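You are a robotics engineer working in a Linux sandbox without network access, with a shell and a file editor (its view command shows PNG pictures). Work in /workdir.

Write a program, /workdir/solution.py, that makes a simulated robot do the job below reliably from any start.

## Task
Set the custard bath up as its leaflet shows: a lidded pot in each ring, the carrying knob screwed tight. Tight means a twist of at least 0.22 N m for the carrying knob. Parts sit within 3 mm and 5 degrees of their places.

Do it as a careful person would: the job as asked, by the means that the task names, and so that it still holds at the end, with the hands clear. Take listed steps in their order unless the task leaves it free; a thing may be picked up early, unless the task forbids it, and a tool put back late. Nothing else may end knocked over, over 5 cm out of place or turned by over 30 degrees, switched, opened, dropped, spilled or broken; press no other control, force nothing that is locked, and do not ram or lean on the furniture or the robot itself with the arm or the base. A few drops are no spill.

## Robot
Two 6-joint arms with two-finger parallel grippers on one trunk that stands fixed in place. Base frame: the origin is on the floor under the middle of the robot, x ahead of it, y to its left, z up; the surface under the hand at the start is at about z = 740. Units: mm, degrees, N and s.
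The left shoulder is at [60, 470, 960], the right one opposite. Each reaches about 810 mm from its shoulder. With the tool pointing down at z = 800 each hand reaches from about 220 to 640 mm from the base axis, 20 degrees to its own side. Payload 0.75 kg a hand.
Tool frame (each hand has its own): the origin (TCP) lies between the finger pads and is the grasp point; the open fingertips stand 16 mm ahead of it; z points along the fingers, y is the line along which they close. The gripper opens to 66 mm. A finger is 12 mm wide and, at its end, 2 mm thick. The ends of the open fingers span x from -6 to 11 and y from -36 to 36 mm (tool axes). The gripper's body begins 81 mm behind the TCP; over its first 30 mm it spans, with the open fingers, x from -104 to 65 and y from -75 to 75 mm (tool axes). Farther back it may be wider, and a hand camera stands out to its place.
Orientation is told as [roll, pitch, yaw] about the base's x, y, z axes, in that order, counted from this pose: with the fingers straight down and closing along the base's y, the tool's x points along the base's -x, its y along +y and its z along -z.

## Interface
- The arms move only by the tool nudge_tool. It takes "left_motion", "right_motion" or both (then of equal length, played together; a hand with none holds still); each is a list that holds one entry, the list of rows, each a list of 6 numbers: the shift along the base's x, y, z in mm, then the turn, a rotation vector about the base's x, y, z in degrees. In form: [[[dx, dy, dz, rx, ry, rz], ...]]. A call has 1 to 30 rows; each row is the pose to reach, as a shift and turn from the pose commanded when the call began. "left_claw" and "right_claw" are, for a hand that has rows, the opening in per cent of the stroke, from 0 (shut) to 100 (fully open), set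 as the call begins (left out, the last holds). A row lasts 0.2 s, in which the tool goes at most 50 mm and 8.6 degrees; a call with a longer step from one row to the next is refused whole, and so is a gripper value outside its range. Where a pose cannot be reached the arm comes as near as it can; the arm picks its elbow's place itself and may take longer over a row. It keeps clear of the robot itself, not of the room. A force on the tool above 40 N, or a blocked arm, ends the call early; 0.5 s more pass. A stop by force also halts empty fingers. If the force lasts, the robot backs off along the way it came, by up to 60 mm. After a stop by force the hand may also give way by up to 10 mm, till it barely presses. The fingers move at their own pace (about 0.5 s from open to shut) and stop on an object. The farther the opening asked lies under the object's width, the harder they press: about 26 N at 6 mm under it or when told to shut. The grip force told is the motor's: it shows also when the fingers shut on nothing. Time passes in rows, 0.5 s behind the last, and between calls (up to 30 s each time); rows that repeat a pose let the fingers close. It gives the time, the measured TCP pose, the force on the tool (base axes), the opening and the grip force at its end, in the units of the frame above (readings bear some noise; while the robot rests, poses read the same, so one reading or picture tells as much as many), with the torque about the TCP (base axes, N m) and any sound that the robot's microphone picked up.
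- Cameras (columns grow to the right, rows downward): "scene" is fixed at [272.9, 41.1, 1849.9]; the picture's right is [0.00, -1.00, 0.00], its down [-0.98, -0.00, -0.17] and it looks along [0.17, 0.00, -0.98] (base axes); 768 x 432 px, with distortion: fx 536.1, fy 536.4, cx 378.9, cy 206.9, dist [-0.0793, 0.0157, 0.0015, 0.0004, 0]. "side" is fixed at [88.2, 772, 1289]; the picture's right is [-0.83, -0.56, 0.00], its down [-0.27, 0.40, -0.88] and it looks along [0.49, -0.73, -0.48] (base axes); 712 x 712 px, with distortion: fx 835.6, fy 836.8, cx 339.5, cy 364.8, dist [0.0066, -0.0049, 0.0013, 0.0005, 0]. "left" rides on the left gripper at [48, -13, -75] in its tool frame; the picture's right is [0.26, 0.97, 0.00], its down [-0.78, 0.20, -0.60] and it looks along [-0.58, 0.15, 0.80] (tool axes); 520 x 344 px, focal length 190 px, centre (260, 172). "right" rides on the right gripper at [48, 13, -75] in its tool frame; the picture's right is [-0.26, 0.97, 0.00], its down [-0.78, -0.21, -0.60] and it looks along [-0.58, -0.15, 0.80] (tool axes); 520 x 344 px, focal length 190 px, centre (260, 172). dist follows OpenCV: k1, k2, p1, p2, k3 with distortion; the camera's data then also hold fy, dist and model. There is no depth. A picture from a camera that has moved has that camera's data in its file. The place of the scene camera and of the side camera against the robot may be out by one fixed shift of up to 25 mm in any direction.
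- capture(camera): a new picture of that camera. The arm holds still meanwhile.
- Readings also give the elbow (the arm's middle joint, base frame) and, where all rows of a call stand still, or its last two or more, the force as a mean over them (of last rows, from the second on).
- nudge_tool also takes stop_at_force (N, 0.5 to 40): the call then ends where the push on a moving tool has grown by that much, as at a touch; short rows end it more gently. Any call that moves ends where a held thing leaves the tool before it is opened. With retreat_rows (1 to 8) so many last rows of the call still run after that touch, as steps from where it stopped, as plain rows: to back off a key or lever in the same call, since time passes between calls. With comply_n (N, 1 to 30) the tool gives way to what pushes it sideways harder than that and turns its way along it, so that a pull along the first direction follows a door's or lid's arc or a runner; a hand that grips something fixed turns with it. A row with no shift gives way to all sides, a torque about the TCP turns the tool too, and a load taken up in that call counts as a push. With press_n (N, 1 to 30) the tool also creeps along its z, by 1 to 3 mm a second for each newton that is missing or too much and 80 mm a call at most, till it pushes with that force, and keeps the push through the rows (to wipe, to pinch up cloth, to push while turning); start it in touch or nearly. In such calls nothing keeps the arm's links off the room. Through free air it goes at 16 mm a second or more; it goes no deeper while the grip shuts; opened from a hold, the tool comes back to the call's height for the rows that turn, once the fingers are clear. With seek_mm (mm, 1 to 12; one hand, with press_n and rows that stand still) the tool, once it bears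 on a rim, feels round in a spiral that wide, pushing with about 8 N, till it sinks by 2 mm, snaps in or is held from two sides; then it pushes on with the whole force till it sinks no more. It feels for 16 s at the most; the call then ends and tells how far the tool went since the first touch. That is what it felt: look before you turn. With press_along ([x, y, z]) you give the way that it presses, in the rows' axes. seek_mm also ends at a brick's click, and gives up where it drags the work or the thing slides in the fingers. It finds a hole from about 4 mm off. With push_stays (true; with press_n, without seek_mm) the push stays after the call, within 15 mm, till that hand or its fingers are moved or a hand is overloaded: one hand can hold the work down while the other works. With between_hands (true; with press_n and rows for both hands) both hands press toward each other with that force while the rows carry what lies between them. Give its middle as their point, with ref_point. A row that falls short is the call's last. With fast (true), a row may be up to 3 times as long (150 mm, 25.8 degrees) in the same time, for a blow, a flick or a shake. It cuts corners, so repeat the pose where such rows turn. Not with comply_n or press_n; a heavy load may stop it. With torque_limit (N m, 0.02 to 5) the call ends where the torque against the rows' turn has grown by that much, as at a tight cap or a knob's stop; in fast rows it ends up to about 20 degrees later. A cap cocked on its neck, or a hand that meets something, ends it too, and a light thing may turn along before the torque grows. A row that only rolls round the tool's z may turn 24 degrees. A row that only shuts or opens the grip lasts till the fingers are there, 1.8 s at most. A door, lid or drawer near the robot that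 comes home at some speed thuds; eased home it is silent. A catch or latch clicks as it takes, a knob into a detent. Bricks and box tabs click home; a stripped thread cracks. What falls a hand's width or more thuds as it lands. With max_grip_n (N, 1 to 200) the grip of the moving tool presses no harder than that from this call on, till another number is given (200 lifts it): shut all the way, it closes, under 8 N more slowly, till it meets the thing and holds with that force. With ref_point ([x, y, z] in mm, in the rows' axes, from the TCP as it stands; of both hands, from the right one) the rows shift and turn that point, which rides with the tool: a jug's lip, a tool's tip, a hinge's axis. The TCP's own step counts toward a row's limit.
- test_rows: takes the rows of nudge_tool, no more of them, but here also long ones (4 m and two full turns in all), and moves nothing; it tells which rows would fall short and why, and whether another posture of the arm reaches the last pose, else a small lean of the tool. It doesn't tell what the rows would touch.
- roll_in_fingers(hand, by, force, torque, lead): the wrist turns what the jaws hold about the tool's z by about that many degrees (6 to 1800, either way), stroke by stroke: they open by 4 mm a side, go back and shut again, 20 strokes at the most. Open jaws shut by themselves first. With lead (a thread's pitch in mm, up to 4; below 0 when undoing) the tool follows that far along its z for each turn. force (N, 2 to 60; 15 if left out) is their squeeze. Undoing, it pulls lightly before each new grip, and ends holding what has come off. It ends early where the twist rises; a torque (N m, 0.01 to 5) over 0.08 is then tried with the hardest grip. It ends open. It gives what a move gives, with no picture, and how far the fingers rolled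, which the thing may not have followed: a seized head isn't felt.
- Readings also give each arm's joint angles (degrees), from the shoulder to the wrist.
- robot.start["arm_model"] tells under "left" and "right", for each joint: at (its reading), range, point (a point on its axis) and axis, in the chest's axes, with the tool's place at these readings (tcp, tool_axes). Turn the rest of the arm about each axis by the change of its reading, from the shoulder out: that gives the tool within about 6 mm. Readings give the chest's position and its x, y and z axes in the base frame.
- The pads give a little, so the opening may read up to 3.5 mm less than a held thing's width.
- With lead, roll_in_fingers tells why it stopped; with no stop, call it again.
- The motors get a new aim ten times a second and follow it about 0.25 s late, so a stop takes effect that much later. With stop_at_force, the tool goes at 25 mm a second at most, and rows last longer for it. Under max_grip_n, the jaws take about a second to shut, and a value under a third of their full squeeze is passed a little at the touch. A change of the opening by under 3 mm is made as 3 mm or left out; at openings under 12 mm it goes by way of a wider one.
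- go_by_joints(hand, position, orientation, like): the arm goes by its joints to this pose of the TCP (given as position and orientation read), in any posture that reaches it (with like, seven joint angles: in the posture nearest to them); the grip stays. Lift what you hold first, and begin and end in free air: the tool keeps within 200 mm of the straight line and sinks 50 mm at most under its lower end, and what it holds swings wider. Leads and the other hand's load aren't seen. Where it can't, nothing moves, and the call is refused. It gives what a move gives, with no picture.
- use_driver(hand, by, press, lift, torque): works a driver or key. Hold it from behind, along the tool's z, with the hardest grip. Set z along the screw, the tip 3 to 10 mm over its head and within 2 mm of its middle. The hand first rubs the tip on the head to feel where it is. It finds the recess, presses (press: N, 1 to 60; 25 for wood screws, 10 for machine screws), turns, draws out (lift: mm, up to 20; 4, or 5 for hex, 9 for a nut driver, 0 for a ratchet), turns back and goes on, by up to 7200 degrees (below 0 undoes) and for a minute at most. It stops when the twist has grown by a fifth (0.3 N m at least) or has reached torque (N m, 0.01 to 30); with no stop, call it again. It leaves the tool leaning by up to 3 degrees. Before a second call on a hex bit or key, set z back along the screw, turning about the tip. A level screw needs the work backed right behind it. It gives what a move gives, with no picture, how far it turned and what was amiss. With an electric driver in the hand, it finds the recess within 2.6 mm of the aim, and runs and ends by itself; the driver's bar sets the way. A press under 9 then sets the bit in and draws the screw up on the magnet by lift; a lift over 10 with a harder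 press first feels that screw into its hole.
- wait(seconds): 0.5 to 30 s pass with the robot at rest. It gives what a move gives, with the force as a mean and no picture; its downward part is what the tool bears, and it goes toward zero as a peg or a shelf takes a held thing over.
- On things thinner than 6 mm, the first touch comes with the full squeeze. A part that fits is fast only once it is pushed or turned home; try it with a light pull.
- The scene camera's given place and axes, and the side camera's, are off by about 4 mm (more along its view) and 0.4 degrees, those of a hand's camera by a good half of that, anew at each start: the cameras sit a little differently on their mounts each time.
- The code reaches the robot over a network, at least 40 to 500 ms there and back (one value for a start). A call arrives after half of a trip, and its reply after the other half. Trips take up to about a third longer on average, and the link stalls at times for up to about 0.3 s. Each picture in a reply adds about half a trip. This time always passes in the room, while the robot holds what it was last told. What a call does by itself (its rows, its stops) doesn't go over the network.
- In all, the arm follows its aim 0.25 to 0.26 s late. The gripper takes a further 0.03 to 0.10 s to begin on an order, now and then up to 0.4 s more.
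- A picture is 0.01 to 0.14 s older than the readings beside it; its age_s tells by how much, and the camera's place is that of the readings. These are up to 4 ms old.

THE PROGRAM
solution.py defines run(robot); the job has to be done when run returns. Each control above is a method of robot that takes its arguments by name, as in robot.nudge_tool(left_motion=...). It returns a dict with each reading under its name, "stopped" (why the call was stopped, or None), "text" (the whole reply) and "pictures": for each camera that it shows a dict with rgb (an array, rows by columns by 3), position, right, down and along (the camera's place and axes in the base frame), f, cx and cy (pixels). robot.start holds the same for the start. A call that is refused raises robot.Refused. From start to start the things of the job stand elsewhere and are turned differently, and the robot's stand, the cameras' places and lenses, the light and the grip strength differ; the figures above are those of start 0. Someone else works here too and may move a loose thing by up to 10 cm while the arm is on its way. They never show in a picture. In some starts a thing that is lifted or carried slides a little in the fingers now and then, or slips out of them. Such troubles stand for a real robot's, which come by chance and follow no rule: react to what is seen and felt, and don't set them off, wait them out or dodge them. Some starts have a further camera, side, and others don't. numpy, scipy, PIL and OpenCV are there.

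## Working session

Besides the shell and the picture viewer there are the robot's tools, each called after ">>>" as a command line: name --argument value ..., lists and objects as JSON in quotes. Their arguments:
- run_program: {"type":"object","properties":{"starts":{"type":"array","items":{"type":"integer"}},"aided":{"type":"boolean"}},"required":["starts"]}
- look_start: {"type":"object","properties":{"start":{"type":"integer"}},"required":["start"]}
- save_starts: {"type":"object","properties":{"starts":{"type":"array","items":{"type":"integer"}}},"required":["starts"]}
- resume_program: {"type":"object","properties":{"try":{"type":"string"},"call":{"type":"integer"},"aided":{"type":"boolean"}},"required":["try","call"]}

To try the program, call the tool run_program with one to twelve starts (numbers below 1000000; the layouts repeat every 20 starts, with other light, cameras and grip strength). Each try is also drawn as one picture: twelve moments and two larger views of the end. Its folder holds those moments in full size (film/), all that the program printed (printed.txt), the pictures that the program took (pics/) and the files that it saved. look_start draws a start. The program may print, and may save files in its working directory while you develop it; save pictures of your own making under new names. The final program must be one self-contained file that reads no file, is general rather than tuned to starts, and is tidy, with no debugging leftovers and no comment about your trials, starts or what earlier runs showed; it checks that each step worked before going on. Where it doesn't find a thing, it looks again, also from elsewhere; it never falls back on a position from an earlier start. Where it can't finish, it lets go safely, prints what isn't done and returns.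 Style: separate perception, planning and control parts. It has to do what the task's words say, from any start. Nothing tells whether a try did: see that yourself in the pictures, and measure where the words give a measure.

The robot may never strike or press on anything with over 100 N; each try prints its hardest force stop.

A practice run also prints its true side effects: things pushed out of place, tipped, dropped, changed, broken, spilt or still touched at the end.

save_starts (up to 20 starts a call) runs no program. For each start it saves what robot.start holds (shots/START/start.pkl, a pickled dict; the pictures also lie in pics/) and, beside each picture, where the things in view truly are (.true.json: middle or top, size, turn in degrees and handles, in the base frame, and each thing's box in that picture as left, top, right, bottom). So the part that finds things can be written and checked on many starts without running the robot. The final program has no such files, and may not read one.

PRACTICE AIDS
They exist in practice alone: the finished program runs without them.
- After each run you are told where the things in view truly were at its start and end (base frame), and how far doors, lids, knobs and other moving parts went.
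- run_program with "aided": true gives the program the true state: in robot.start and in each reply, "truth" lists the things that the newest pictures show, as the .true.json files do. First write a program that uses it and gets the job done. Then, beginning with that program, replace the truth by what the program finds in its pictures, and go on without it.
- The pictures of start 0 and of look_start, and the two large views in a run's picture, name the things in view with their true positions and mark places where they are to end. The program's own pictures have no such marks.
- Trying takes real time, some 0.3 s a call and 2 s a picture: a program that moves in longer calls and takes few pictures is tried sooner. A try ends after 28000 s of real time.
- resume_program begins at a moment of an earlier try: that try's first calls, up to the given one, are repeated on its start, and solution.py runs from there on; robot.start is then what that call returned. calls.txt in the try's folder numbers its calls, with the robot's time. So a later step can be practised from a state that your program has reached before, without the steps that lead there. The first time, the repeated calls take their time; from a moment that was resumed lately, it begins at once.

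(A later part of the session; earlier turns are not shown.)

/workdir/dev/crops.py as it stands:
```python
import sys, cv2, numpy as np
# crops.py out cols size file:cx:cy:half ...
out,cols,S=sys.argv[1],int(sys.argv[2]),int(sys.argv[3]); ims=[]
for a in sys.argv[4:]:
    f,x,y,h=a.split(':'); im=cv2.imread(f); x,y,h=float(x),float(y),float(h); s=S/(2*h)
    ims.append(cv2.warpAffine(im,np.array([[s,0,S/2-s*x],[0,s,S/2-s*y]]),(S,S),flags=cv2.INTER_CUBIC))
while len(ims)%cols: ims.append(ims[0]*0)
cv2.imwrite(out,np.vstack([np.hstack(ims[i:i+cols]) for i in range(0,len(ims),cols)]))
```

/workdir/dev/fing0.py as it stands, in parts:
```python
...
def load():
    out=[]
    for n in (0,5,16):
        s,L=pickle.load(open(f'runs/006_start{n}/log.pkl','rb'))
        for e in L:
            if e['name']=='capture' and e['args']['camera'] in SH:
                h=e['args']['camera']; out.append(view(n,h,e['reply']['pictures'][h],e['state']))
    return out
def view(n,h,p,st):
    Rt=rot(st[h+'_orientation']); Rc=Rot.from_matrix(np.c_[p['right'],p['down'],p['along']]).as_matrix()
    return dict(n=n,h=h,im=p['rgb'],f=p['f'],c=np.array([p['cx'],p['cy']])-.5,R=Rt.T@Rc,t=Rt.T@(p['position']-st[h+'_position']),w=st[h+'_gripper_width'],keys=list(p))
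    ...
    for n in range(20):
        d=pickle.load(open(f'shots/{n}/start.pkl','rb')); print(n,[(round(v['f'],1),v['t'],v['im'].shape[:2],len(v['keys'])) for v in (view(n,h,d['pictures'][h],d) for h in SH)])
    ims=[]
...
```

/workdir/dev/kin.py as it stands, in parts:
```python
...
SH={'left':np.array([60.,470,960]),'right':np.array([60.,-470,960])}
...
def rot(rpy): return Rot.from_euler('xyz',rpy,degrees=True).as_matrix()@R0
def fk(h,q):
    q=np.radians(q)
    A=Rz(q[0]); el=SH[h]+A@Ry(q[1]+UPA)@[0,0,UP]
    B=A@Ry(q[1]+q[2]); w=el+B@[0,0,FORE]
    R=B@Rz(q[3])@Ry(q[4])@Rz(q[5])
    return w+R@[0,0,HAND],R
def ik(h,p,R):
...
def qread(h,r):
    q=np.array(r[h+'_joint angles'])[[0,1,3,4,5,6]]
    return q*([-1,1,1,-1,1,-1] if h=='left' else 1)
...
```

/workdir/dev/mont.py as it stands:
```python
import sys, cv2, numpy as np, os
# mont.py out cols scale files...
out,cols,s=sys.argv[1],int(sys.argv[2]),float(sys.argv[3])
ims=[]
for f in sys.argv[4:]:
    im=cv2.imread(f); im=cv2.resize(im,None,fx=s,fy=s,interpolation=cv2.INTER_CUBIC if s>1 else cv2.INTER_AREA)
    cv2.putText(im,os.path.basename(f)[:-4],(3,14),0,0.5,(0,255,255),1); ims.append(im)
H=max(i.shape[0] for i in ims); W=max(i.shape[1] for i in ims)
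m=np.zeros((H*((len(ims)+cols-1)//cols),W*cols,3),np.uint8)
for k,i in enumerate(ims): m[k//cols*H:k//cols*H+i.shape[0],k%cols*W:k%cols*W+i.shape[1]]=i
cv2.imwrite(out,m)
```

View /workdir/dev/a.png

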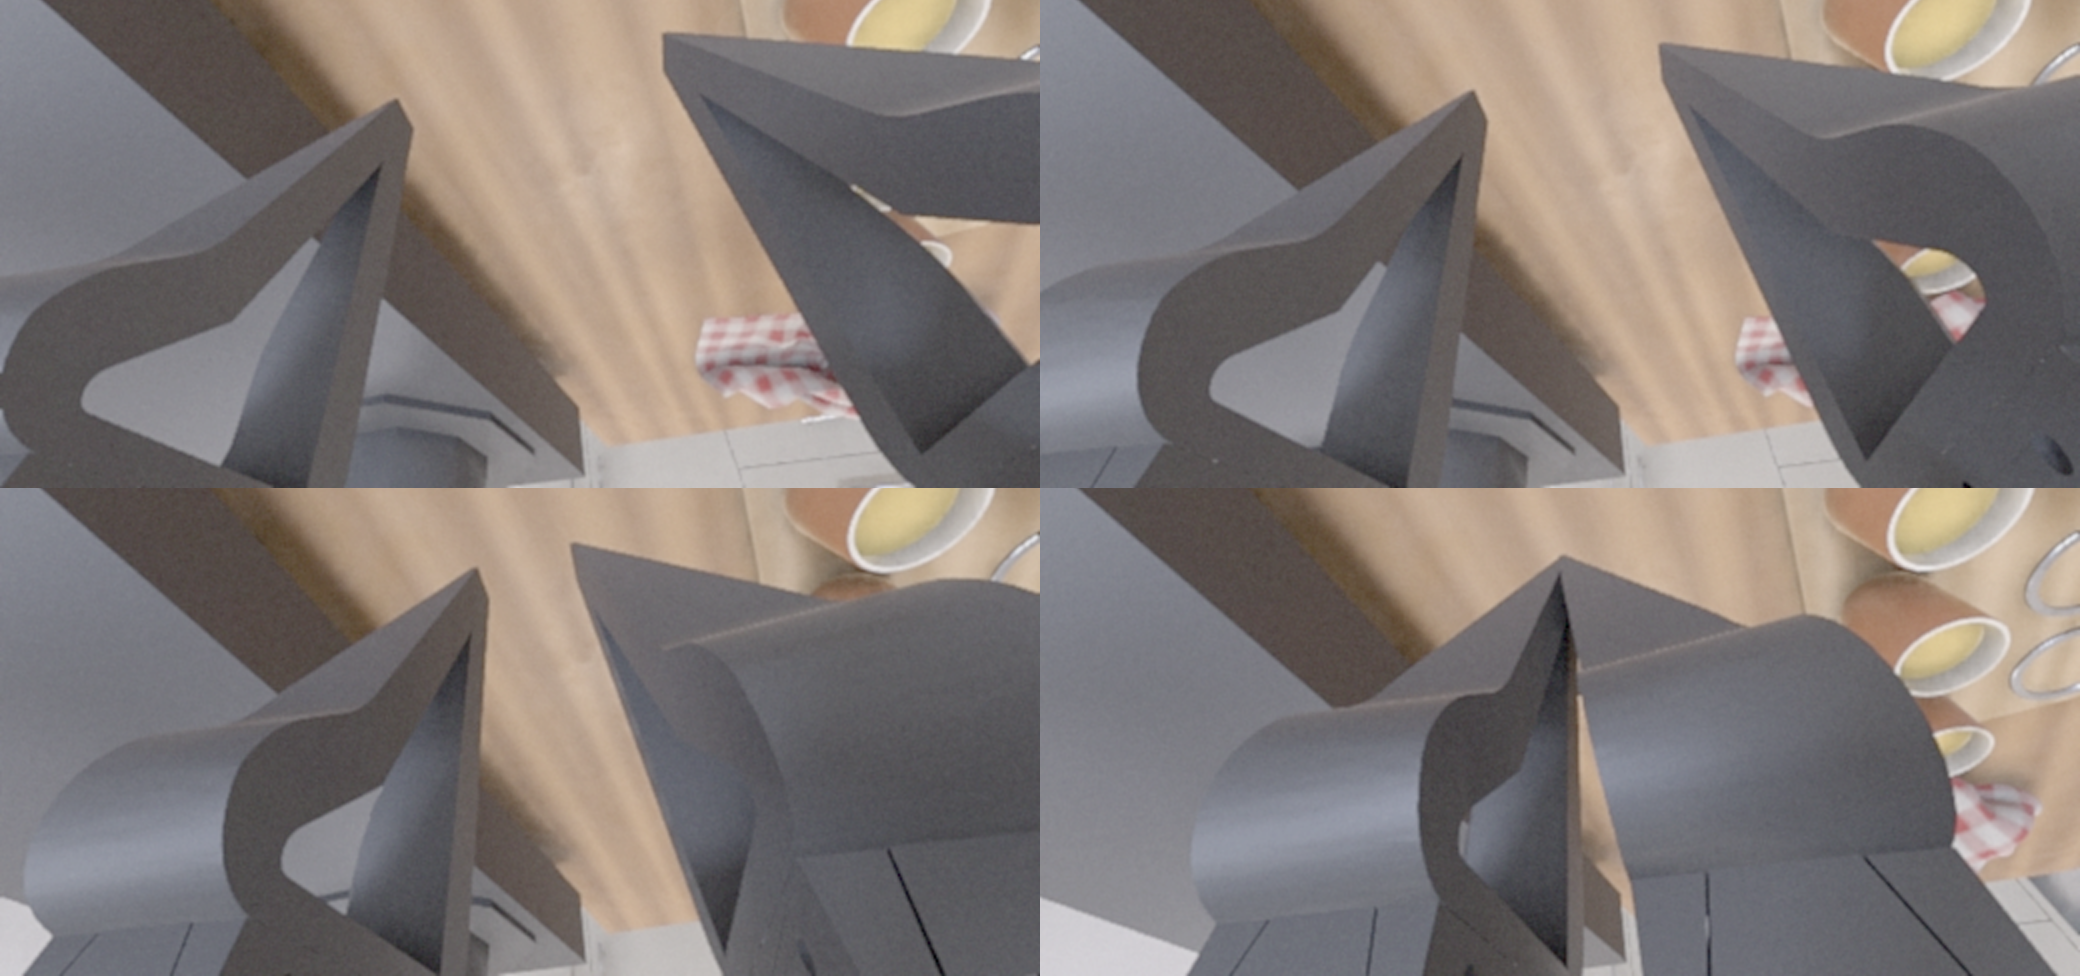

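```bash
cd /workdir; cat > dev/fing1.py <<'E'
from fing0 import *
from scipy.optimize import least_squares
V=load()[12:16]
O={'tip+':{-1:[(398,100),(434,91),(478,80),(524,67)],1:[(665,34),(621,44),(572,56),(524,67)]},
'tip-':{-1:[(413,129),(447,121),(488,112),None],1:[(664,69),(623,78),(577,94),None]},
'knee':{-1:[(200,255),(273,237),(370,219),(463,204)],1:[(885,116),(780,139),(664,161),(540,182)]},
'apex':{-1:[(383,162),(424,152),(471,142),None],1:[(700,93),(649,104),None,None]},
'hknee':{-1:[(231,321),(298,310),(381,298),None]},
'bin':{-1:[(35,455),(128,444),(248,428),(400,410)],1:[None,None,(800,368),(592,393)]},
'bout':{-1:[None,None,(54,448),(178,436)],1:[None,None,None,(913,360)]},
'hbot':{-1:[None,None,None,(526,482)],1:[(922,455),(828,460),(724,470),None]}}
K=list(O)
def res(x):
    r=[]
    for i,k in enumerate(K):
        for s,L in O[k].items():
            for v,u in zip(V,L):
                if u is None: continue
                P=x[6+3*i:9+3*i]; P=np.array([P[0],s*(P[1]+v['w']/2),P[2]])
                C=(P-V[0]['t']-x[:3])@(Rot.from_rotvec(x[3:6],degrees=True).as_matrix()@V[0]['R'])
                r+=list(C[:2]/C[2]*v['f']+v['c']-[u[0]/2-.25,(u[1]+200)/2-.25])
    return np.r_[r,x[:3]/3,x[3:6]/.5]
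s=least_squares(res,np.r_[np.zeros(6),np.tile([0,0,-10.],len(K))])
print(s.x[:6],np.std(s.fun))
for i,k in enumerate(K): print(k,s.x[6+3*i:9+3*i])
E
cd /workdir; PYTHONPATH=dev python dev/fing1.py
```

```text
Traceback (most recent call last):
  File "/workdir/dev/fing1.py", line 1, in <module>
    from fing0 import *
  File "/workdir/dev/fing0.py", line 3, in <module>
    import pickle,cv2
ModuleNotFoundError: No module named 'cv2'
```

```bash
cd /workdir; python dev/fing1.py
```

```text
[-0.   -4.41 -0.   -0.22  0.   -0.01] 1.233681110634033
tip+ [8.99 0.21 9.46]
tip- [ 0.09 -0.13  8.52]
knee [ 21.01   4.58 -45.52]
apex [ 2.96  1.75 -8.08]
hknee [ 10.96   6.72 -48.8 ]
bin [ 20.49   6.99 -64.88]
bout [ 21.26  24.35 -65.19]
hbot [-16.11   6.7  -61.38]
```

```bash
cd /workdir; cat > dev/t.py <<'E'
from fing0 import *
for run in ('004_start0','006_start0','006_start5'):
    s,L=pickle.load(open(f'runs/{run}/log.pkl','rb'))
    for h in SH:
        v=view(0,h,s['pictures'][h],s); print(run,h,'start',v['t'],Rot.from_matrix(v['R']).as_euler('xyz',degrees=True))
    for i,e in enumerate(L):
        if e['name']=='capture' and e['args']['camera'] in SH:
            h=e['args']['camera']; st=e['state']; v=view(0,h,e['reply']['pictures'][h],st)
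            p,R=fk(h,qread(h,st))
            if i%3==0 or run[2]=='6': print(i,h,v['t'],Rot.from_matrix(v['R']).as_euler('xyz',degrees=True),p-st[h+'_position'])
E
python dev/t.py; cat dev/jit.py | head -30
```

```text
004_start0 left start [ 47.01 -12.22 -74.97] [-36.56  -0.1   75.21]
004_start0 right start [ 48.17  11.78 -74.84] [-36.68  -0.11 104.87]
195 right [ 48.33  11.12 -74.89] [-36.9   -0.12 104.79] [-0.34 -0.24  0.01]
207 right [ 48.07  11.71 -74.84] [-36.75  -0.17 104.76] [0.29 0.03 0.34]
219 right [ 48.17  12.36 -75.63] [-36.7   -0.03 104.67] [ 0.19 -0.47 -0.05]
234 right [ 49.33  12.14 -74.49] [-36.53  -0.05 104.75] [ 0.1  -0.01  0.26]
243 right [ 48.66  11.29 -75.22] [-36.69  -0.08 104.56] [ 0.02 -0.37 -0.04]
255 right [ 47.2   13.23 -74.85] [-36.66   0.08 104.77] [0.16 0.26 0.32]
261 right [ 46.52  13.09 -74.73] [-36.78   0.12 104.88] [0.26 0.06 0.18]
264 right [ 46.58  13.6  -75.15] [-36.72   0.12 104.8 ] [-0.14  0.17 -0.28]
006_start0 left start [ 47.01 -12.22 -74.97] [-36.56  -0.1   75.21]
006_start0 right start [ 48.17  11.78 -74.84] [-36.68  -0.11 104.87]
2 left [ 47.51 -12.93 -74.67] [-36.56   0.11  75.22] [-0.43 -0.13 -0.39]
4 left [ 47.34 -12.89 -74.5 ] [-36.53   0.12  75.22] [0.5  0.05 0.2 ]
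6 left [ 47.35 -12.86 -74.53] [-36.54   0.03  75.22] [ 0.3   0.39 -0.46]
8 left [ 47.52 -12.81 -74.52] [-36.52   0.08  75.22] [ 0.12  0.31 -0.04]
11 right [ 46.63  12.32 -75.05] [-36.75  -0.01 104.85] [-0.    0.15  0.26]
13 right [ 46.5   12.51 -74.63] [-36.81   0.05 104.82] [ 0.23 -0.01  0.16]
15 right [ 46.51  12.64 -74.53] [-36.8    0.04 104.86] [-0.   -0.17 -0.71]
17 right [ 46.38  12.64 -74.62] [-36.75  -0.01 104.85] [ 0.2   0.03 -0.31]
006_start5 left start [ 47.88 -12.6  -74.97] [-36.67   0.04  75.11]
006_start5 right start [ 47.06  13.29 -75.04] [-36.7    0.04 104.75]
2 left [ 47.38 -11.9  -75.05] [-36.59  -0.02  75.16] [ 0.13 -0.06  0.31]
4 left [ 47.58 -11.97 -74.97] [-36.66  -0.04  75.12] [-0.   -0.46  0.11]
6 left [ 47.56 -11.87 -75.07] [-36.64  -0.04  75.18] [-0.22 -0.31  0.35]
8 left [ 47.46 -12.02 -75.17] [-36.61  -0.05  75.13] [-0.19 -0.13 -0.11]
11 right [ 47.98  13.37 -74.89] [-36.64  -0.03 104.76] [ 0.31 -0.11 -0.08]
13 right [ 48.05  13.47 -74.75] [-36.66  -0.02 104.85] [ 0.14 -0.46 -0.34]
15 right [ 48.07  13.3  -75.09] [-36.58   0.05 104.79] [-0.11  0.22 -0.04]
17 right [ 48.24  13.19 -75.05] [-36.59   0.06 104.77] [0.25 0.2  0.16]
import sys; sys.path.insert(0,'dev')
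from kin import *
import pickle
np.set_printoptions(precision=2,suppress=True,linewidth=200)
s,L=pickle.load(open('runs/005_start0/log.pkl','rb'))
h='right'
for e in L[1:]:
    if e['name']=='capture': break
    r=e['reply']; q=ik(h,np.array(r[h+'_position']),rot(r[h+'_orientation']))
    print(e['tag'],r['clock'],r[h+'_position']-e['cmd'][h][0],r[h+'_orientation'],(ik(h,*e['cmd'][h])-q)[[0,1,2,4]],r[h+'_wrist_force'],r[h+'_ft_torque'][0])
```

```bash
cd /workdir
python dev/mont.py dev/a.png 4 0.62 $(for n in 1 2 3 4 6 8 9 11 13 15 16 18; do echo shots/$n/pics/*scene.png; done)
```

```text
(no output)
```

View /workdir/dev/a.png

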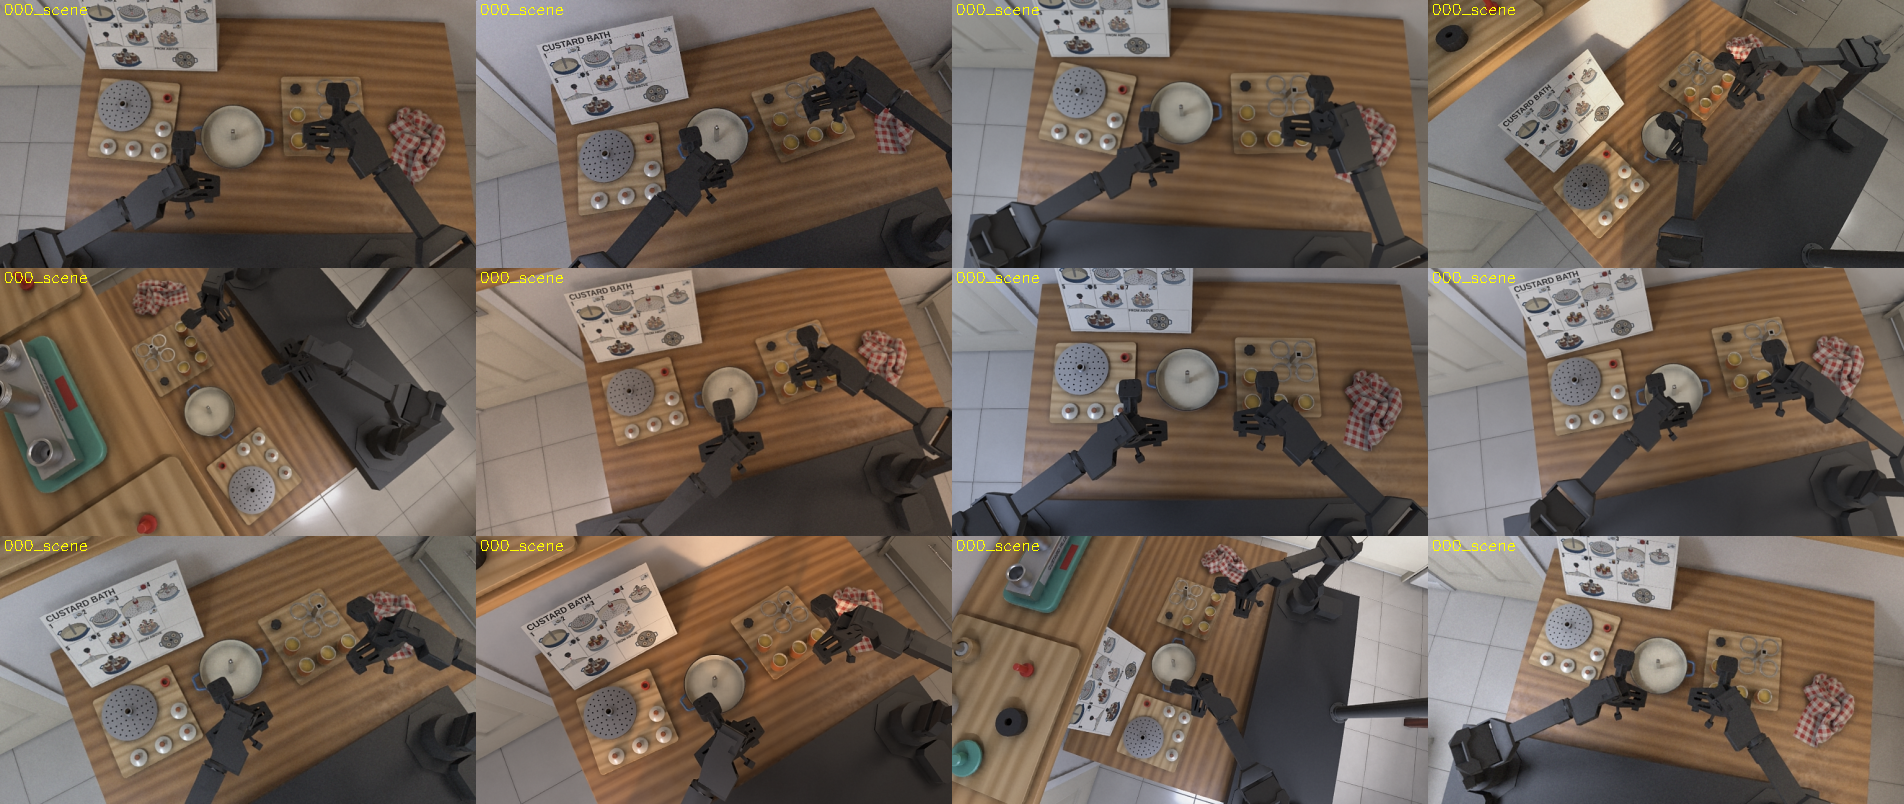

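```bash
cd /workdir; cat > dev/t.py <<'E'
from fing0 import *
import json,glob
print(sorted({tuple(t['foot_top_z']) for n in range(20) for t in json.load(open(glob.glob(f'shots/{n}/pics/*scene.true.json')[0]))['things']}))
s,L=pickle.load(open('runs/004_start0/log.pkl','rb')); h='right'; qp=None
for i,e in enumerate(L):
    if e['name']=='capture' or 'right_motion' not in e['args']: continue
    r=e['reply']; q=ik(h,np.array(r[h+'_position']),rot(r[h+'_orientation'])); qc=ik(h,*e['cmd'][h])
    if qc is None: continue
    if qp is not None and (i<14 or i>190): print(i,e['tag'],len(e['args']['right_motion'][0]),'q',q[[1,2,4]].round(),'dq',(q-qp).round(1),'off',qc-q)
    qp=q
E
python dev/t.py | cut -c1-150 | awk 'NR<14 || NR%2==0'
```

```text
Traceback (most recent call last):
  File "/workdir/dev/t.py", line 3, in <module>
    print(sorted({tuple(t['foot_top_z']) for n in range(20) for t in json.load(open(glob.glob(f'shots/{n}/pics/*scene.true.json')[0]))['things']}))
                        ~^^^^^^^^^^^^^^
KeyError: 'foot_top_z'
```

```bash
cd /workdir; sed -i "s/tuple(t\['foot_top_z'\])/(t['name'][-9:],)+tuple(t.get('foot_top_z',()))/" dev/t.py; python dev/t.py > /tmp/o; head -1 /tmp/o; cut -c1-150 /tmp/o| awk 'NR>1&&(NR<14 || NR%2==0)'
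```

```text
[(' bath pan', 740.0, 863.0), ('ed napkin',), ('el trivet', 750.0, 777.0), ('er sleeve', 750.0, 765.0), ('h leaflet', 740.0, 1005.0), ('ot holder', 750.0, 816.0), ('pot board', 740.0, 750.0), ('pot lid', 750.0, 780.0), ('stard pot', 750.0, 808.0), ('vet board', 740.0, 750.0), ('ying knob', 750.0, 779.0)]
2 stair0 1 q [34. 65. 81.] dq [ 0.1  0.4 -0.6  0.   0.4 -0.2] off [ 0.13  0.34 -0.82 -0.15  0.22 -0.25]
3 stair0 1 q [34. 64. 82.] dq [ 0.2  0.1 -0.3 -0.   0.2 -0.1] off [ 0.21  0.21 -0.51 -0.15  0.03 -0.16]
4 stair0 1 q [34. 64. 82.] dq [ 0.4  0.  -0.1  0.   0.1  0.1] off [ 0.16  0.17 -0.41 -0.15 -0.02 -0.22]
5 stair0 1 q [34. 64. 82.] dq [ 0.2 -0.   0.1 -0.  -0.1 -0.1] off [ 0.22  0.19 -0.48 -0.15  0.03 -0.15]
6 stair0 1 q [34. 64. 82.] dq [ 0.3  0.  -0.1 -0.   0.1 -0. ] off [ 0.25  0.15 -0.36 -0.15 -0.05 -0.13]
7 stair0 1 q [34. 64. 82.] dq [ 0.3 -0.   0.   0.  -0.   0. ] off [ 0.23  0.16 -0.41 -0.15 -0.01 -0.14]
8 stair0 1 q [34. 64. 82.] dq [ 0.2  0.  -0.1  0.   0.   0. ] off [ 0.3   0.11 -0.33 -0.15 -0.05 -0.17]
9 stair0 1 q [34. 64. 82.] dq [ 0.3 -0.1  0.2  0.  -0.1  0. ] off [ 0.3   0.16 -0.48 -0.15  0.05 -0.18]
10 stair0 1 q [34. 64. 82.] dq [ 0.   0.  -0.  -0.  -0.  -0.2] off [-0.    0.14 -0.45 -0.14  0.05  0.02]
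11 stair0 1 q [34. 64. 82.] dq [-0.2  0.  -0.  -0.   0.  -0.2] off [-0.13  0.12 -0.41 -0.14  0.02  0.19]
12 stair0 1 q [34. 64. 82.] dq [-0.3  0.  -0.  -0.   0.  -0. ] off [-0.1   0.11 -0.38 -0.14  0.01  0.22]
13 stair0 1 q [35. 64. 82.] dq [-0.2  0.   0.   0.  -0.   0. ] off [-0.21  0.09 -0.38 -0.14  0.03  0.21]
191 stair5 1 q [35. 64. 81.] dq [ 0.  -0.   0.1 -0.  -0.6  0.8] off [ 0.09  0.08 -0.73 -0.23  0.65  0.32]
193 stair5 1 q [34. 65. 81.] dq [ 0.  -0.   0.1 -0.  -0.   1.2] off [ 0.09  0.11 -0.82 -0.23  0.72  0.32]
196 rand 6 q [ 8. 99. 45.] dq [ -2.3   4.  -18.9  24.1   4.  -55.2] off [ 0.13  0.52 -1.18 -0.96  0.39  1.02]
198 rand 8 q [11. 95. 63.] dq [ 29.9  13.9 -13.7   1.8   9.1  10.1] off [-0.16  0.93 -1.55  0.25  0.75 -0.03]
201 rand 8 q [13. 85. 63.] dq [ 19.2  32.5 -42.5  -6.6   8.7  19.6] off [ 0.43  0.31 -0.8  -0.85  0.05  0.7 ]
204 rand 4 q [  2. 101.  68.] dq [ 7.8 -7.4 -5.5 -1.6 18.4 -4.4] off [ 0.63 -0.95 -0.5  -1.18 -0.14  0.79]
206 rand 4 q [  2. 107.  49.] dq [ -2.2  -0.    2.3 -12.2 -12.2  21.8] off [-0.03  0.71 -0.06 -0.91 -0.22  1.16]
209 rand 4 q [  3. 100.  75.] dq [12.4 -3.   5.1  4.3  5.5 -0.6] off [ 0.47 -0.7   0.38 -0.18  0.23  0.56]
212 rand 4 q [ 6. 94. 77.] dq [ -2.2   4.4 -22.9  -2.2  23.6  13.6] off [ 0.22  0.31 -0.78 -0.55  0.33  0.68]
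214 rand 4 q [ 7. 93. 68.] dq [ -3.7 -14.1   9.6   0.2   5.3  -3. ] off [ 0.23 -1.13  0.62 -1.05 -0.31  0.54]
217 rand 7 q [12. 88. 64.] dq [ 12.9   0.6  -6.1 -21.    0.6  66.9] off [ 0.26  0.57 -1.   -0.26  0.31  0.59]
220 rand 8 q [ 5. 99. 62.] dq [-24.  -19.    8.5   4.3  22.4 -22.7] off [ 0.65 -1.37 -0.17 -1.02 -1.12  0.53]
222 rand 10 q [  0. 103.  60.] dq [ 15.   -1.    0.8 -22.2  -9.8  84.3] off [ 0.29  0.53 -0.76 -0.62  0.47  0.67]
225 rand 9 q [28. 78. 72.] dq [ 17.7  35.  -38.3  15.2  20.2 -47. ] off [ 0.32  0.68 -1.56 -0.81  0.64  0.38]
228  8 q [32. 73. 40.] dq [  1.3  29.9 -24.9   0.2 -31.6  -1.4] off [ 0.59  0.49 -1.44 -1.25 -0.04  1.11]
231  1 q [33. 73. 40.] dq [-0.   0.1 -0.2  0.1  1.2 -0.1] off [ 0.54 -0.19 -1.14 -1.46  0.33  1.31]
233  2 q [36. 84. 16.] dq [ 0.   3.1  3.9  0.8 -9.1 -0.6] off [ 0.36  0.38 -0.19 -3.37  0.01  3.36]
236  2 q [35. 76. 20.] dq [ 0.1  2.6 -5.  -0.5 -3.3  0.6] off [ 0.29  0.57 -1.72 -2.33  0.04  2.17]
240  3 q [37. 76. 19.] dq [ 0.1 -3.6 -2.7 -1.   8.5  0.9] off [ 0.19 -1.49 -1.45 -2.74  0.64  2.76]
242  2 q [39. 80. 26.] dq [ -0.    3.6   2.2 -11.5  -4.7  13.1] off [ 0.18  0.7  -0.74 -0.23  0.86  0.31]
245  7 q [35. 76. 33.] dq [ -15.3   -1.3   -0.6   92.4    2.2 -123.6] off [ 0.33 -0.03 -0.77 -1.03 -0.68  1.19]
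248  2 q [37. 76. 34.] dq [  0.   -3.1  -2.5 -10.5   4.6  12.6] off [ 0.37 -2.   -0.5  -1.64 -0.93  1.59]
250  20 q [ -2. 113.  50.] dq [ -5.8  -3.8   8.1  12.8 -14.7 101.8] off [-0.85 -0.74  0.61  2.2  -0.77 -1.93]
252  8 q [34. 71. 43.] dq [ 11.9  37.6 -43.2  -6.   -2.2  16.2] off [-0.29  0.1  -0.16  2.34 -1.65 -2.12]
257  3 q [33. 73. 41.] dq [ -0.1 -10.9   9.7   0.2   1.4  -0.2] off [-0.57 -1.93  1.32  2.33 -1.75 -2.39]
260  3 q [42. 73. 33.] dq [ -0.    5.6   5.2   3.5 -11.   -4.2] off [-0.19  0.15  0.63  2.51 -1.73 -2.22]
263  6 q [28. 87. 38.] dq [-13.  -11.2  16.1  -1.8  -1.1   0.8] off [-0.46 -1.48  1.08  2.46 -1.77 -2.57]
268  6 q [  3. 108.  42.] dq [  1.7 -28.2  17.3  -4.4  11.    6.5] off [-0.29 -0.92  1.    2.02 -1.62 -2.12]
```

```bash
cd /workdir; cat > dev/fing2.py <<'E'
from fing0 import *
from scipy.optimize import least_squares
import itertools
V=load(); S=[V[i:i+4] for i in range(0,24,4)]
for n in range(20):
    if n in(0,5,16): continue
    d=pickle.load(open(f'shots/{n}/start.pkl','rb')); S+=[[view(n,h,d['pictures'][h],d)] for h in SH]
# tip+ x,y,z ; tip- x,y,z ; heel x,y (z=-45) ; outer tip y ; outer knee x,y (z=-25); bulge xc,zc,r
g0=np.array([4.4,0,16,-4.5,0,15.5,-24,6,1,13,16,13,-53,10.])
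def edges(g,w,eye):
    P=[];T=[]
    for s in(-1,1):
        def seg(a,b,n):
            a=np.array(a)*[1,s,1]+[0,s*w/2,0]; b=np.array(b)*[1,s,1]+[0,s*w/2,0]
            for t in (np.arange(n)+1)/(n+1): P.append(a+(b-a)*t); T.append(b-a)
        if w>30 or (w>10 and s*eye[1]<0): seg(g[:3],g[3:6],4); seg(g[3:6],[g[6],g[7],-45],14)
        seg([g[0],g[8],g[2]],[g[9],g[10],-25],12)
    return np.array(P),np.array(T)
def proj(v,x,P,v0):
    C=(P-NOM[v['h']]-v0['R']@x[:3])@(Rot.from_rotvec(x[3:6],degrees=True).as_matrix()@v0['R']); return C[:,:2]/C[:,2:]*v['f']+v['c']
NOM=dict(left=np.array([47.6,-12.75,-75]),right=np.array([47.6,12.75,-75]))
def match(v,x,g,L,v0):
    P,T=edges(g,v['w'],v['t']); u=proj(v,x,P,v0); t=proj(v,x,P+T*.001,v0)-u; t/=np.linalg.norm(t,axis=1)[:,None]; n=np.c_[t[:,1],-t[:,0]]
    s=np.arange(-L-1,L+1.01,.25); G=u[:,None]+n[:,None]*s[:,None]
    C=sum(cv2.remap(v['im'].astype(np.float32),(G+k*t[:,None]).astype(np.float32),None,cv2.INTER_CUBIC,borderMode=cv2.BORDER_REPLICATE) for k in(-1,0,1))/3
    gr=np.linalg.norm(C[:,6:]-C[:,:-6],axis=2); s=s[3:-3]; j=np.clip(gr.argmax(1),1,len(s)-2); r=np.arange(len(j))
    a,b,c=gr[r,j-1],gr[r,j],gr[r,j+1]; off=s[j]+.25*np.clip(.5*(a-c)/(a-2*b+c-1e-9),-1,1)
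    return n,u+n*off[:,None],np.clip((b-10)/30,0,1)
def res(s,x,g,M): return np.concatenate([((proj(v,x,edges(g,v['w'],v['t'])[0],s[0])-tg)*n).sum(1)*w for v,(n,tg,w) in zip(s,M)])
X=np.zeros((len(S),6)); g=g0.copy(); pri=np.array([3,3,5,.4,.4,.4])*2
for it,L in enumerate((16,12,8,5,4,3,2,2,2)):
    Hs=np.eye(len(g))*.01; bs=.01*(g-g0); keep=[]; rms=[]
    for i,s in enumerate(S):
        M=[match(v,X[i],g,L,s[0]) for v in s]
        r=res(s,X[i],g,M); A=np.stack([(res(s,X[i]+e*.01,g,M)-r)/.01 for e in np.eye(6)],1); B=np.stack([(res(s,X[i],g+e*.01,M)-r)/.01 for e in np.eye(len(g))],1)
        dx=np.zeros(6)
        for k in range(8):
            w=1/(1+((r+A@dx)/(L/4))**2); H=A.T@(A*w[:,None])+np.diag(1/pri**2); b=A.T@(w*r)+X[i]/pri**2; dx=-np.linalg.solve(H,b)
        C=A.T@(B*w[:,None]); Hs+=B.T@(B*w[:,None])-C.T@np.linalg.solve(H,C); bs+=B.T@(w*r)-C.T@np.linalg.solve(H,b); keep.append((H,b,C)); rms.append(np.median(abs(r)))
    dg=-np.linalg.solve(Hs,bs) if it>0 else 0*g; g=g+dg
    for i,(H,b,C) in enumerate(keep): X[i]-=np.linalg.solve(H,b+C@dg)
    print(L,g[:11],np.median(rms),max(rms))
print(X[:6]); print(X.mean(0),X.std(0),abs(X).max(0))
pickle.dump((g,X),open('dev/fing.pkl','wb'))
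E
time python dev/fing2.py
```

```text
16 [  4.4   0.   16.   -4.5   0.   15.5 -24.    6.    1.   13.   16. ] 4.460307276407124 10.475856792181727
12 [  8.06   0.15  16.71  -1.02  -0.44  14.5  -22.67   5.83   0.53  16.47  18.14] 0.6328546889126284 1.041291147093874
8 [  8.23   0.21  16.1   -1.49  -0.16  15.14 -22.42   5.46   0.36  16.76  17.56] 0.24007196153978766 0.8088021390140026
5 [  8.3    0.18  15.88  -1.61  -0.09  15.26 -22.28   5.38   0.29  16.82  17.33] 0.1033633034676308 0.3345528542995536
4 [  8.32   0.17  15.8   -1.63  -0.08  15.26 -22.29   5.39   0.29  16.84  17.26] 0.08314039930701606 0.19660169072450506
3 [  8.33   0.17  15.79  -1.67  -0.06  15.28 -22.3    5.39   0.28  16.86  17.21] 0.08544790211823339 0.1958590136792766
2 [  8.34   0.17  15.77  -1.69  -0.04  15.29 -22.37   5.43   0.29  16.87  17.18] 0.08689995012704935 0.18501312658191554
2 [  8.33   0.17  15.77  -1.69  -0.04  15.29 -22.39   5.45   0.3   16.87  17.18] 0.07833205163478481 0.17517528310417613
2 [  8.34   0.17  15.77  -1.69  -0.04  15.29 -22.39   5.45   0.3   16.87  17.18] 0.07896160891448463 0.17462091520429746
[[-2.15 -1.33  4.07  0.18  0.17 -0.27]
 [ 0.64  0.53  2.12  0.02  0.21 -0.  ]
 [ 1.45  0.12 -2.63  0.11  0.1  -0.02]
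 [-2.9  -1.69  5.2  -0.17  0.22  0.11]
 [ 0.96  0.2   0.68  0.31 -0.03  0.16]
 [ 0.6   0.12 -2.89  0.19  0.14  0.29]]
[-0.26  0.07  0.13  0.   -0.   -0.  ] [1.46 1.39 2.96 0.13 0.15 0.26] [3.8  3.16 6.59 0.31 0.34 0.58]
real	0m2.878s
user	0m2.841s
sys	0m0.132s
```

```bash
cd /workdir
ls runs/003_start0/pics/*.png | tr '\n' ' ' | sed 's#runs/003_start0/pics/##g'; P=runs/004_start0/pics; python dev/crops.py dev/a.png 4 450 $P/294_right.png:195:100:40 $P/294_right.png:260:155:30 $P/301_right.png:266:159:30 $P/306_right.png:120:100:30 $P/306_right.png:260:155:70 $P/276_right.png:255:95:45 $P/301_right.png:215:265:50 $P/294_right.png:120:75:35
```

```text
000_left.png 000_right.png 000_scene.png 000_side.png 004_scene.png 007_left.png 011_left.png 014_left.png 015_side.png 021_left.png 024_left.png 028_left.png 029_side.png 034_left.png 037_left.png 041_left.png 042_side.png 047_left.png 050_left.png 054_left.png 055_side.png 061_right.png 065_right.png 068_right.png 069_side.png 074_right.png 078_right.png 081_right.png 082_side.png 087_right.png 091_right.png 094_right.png 095_side.png 101_right.png 104_right.png 108_right.png 109_side.png 
```

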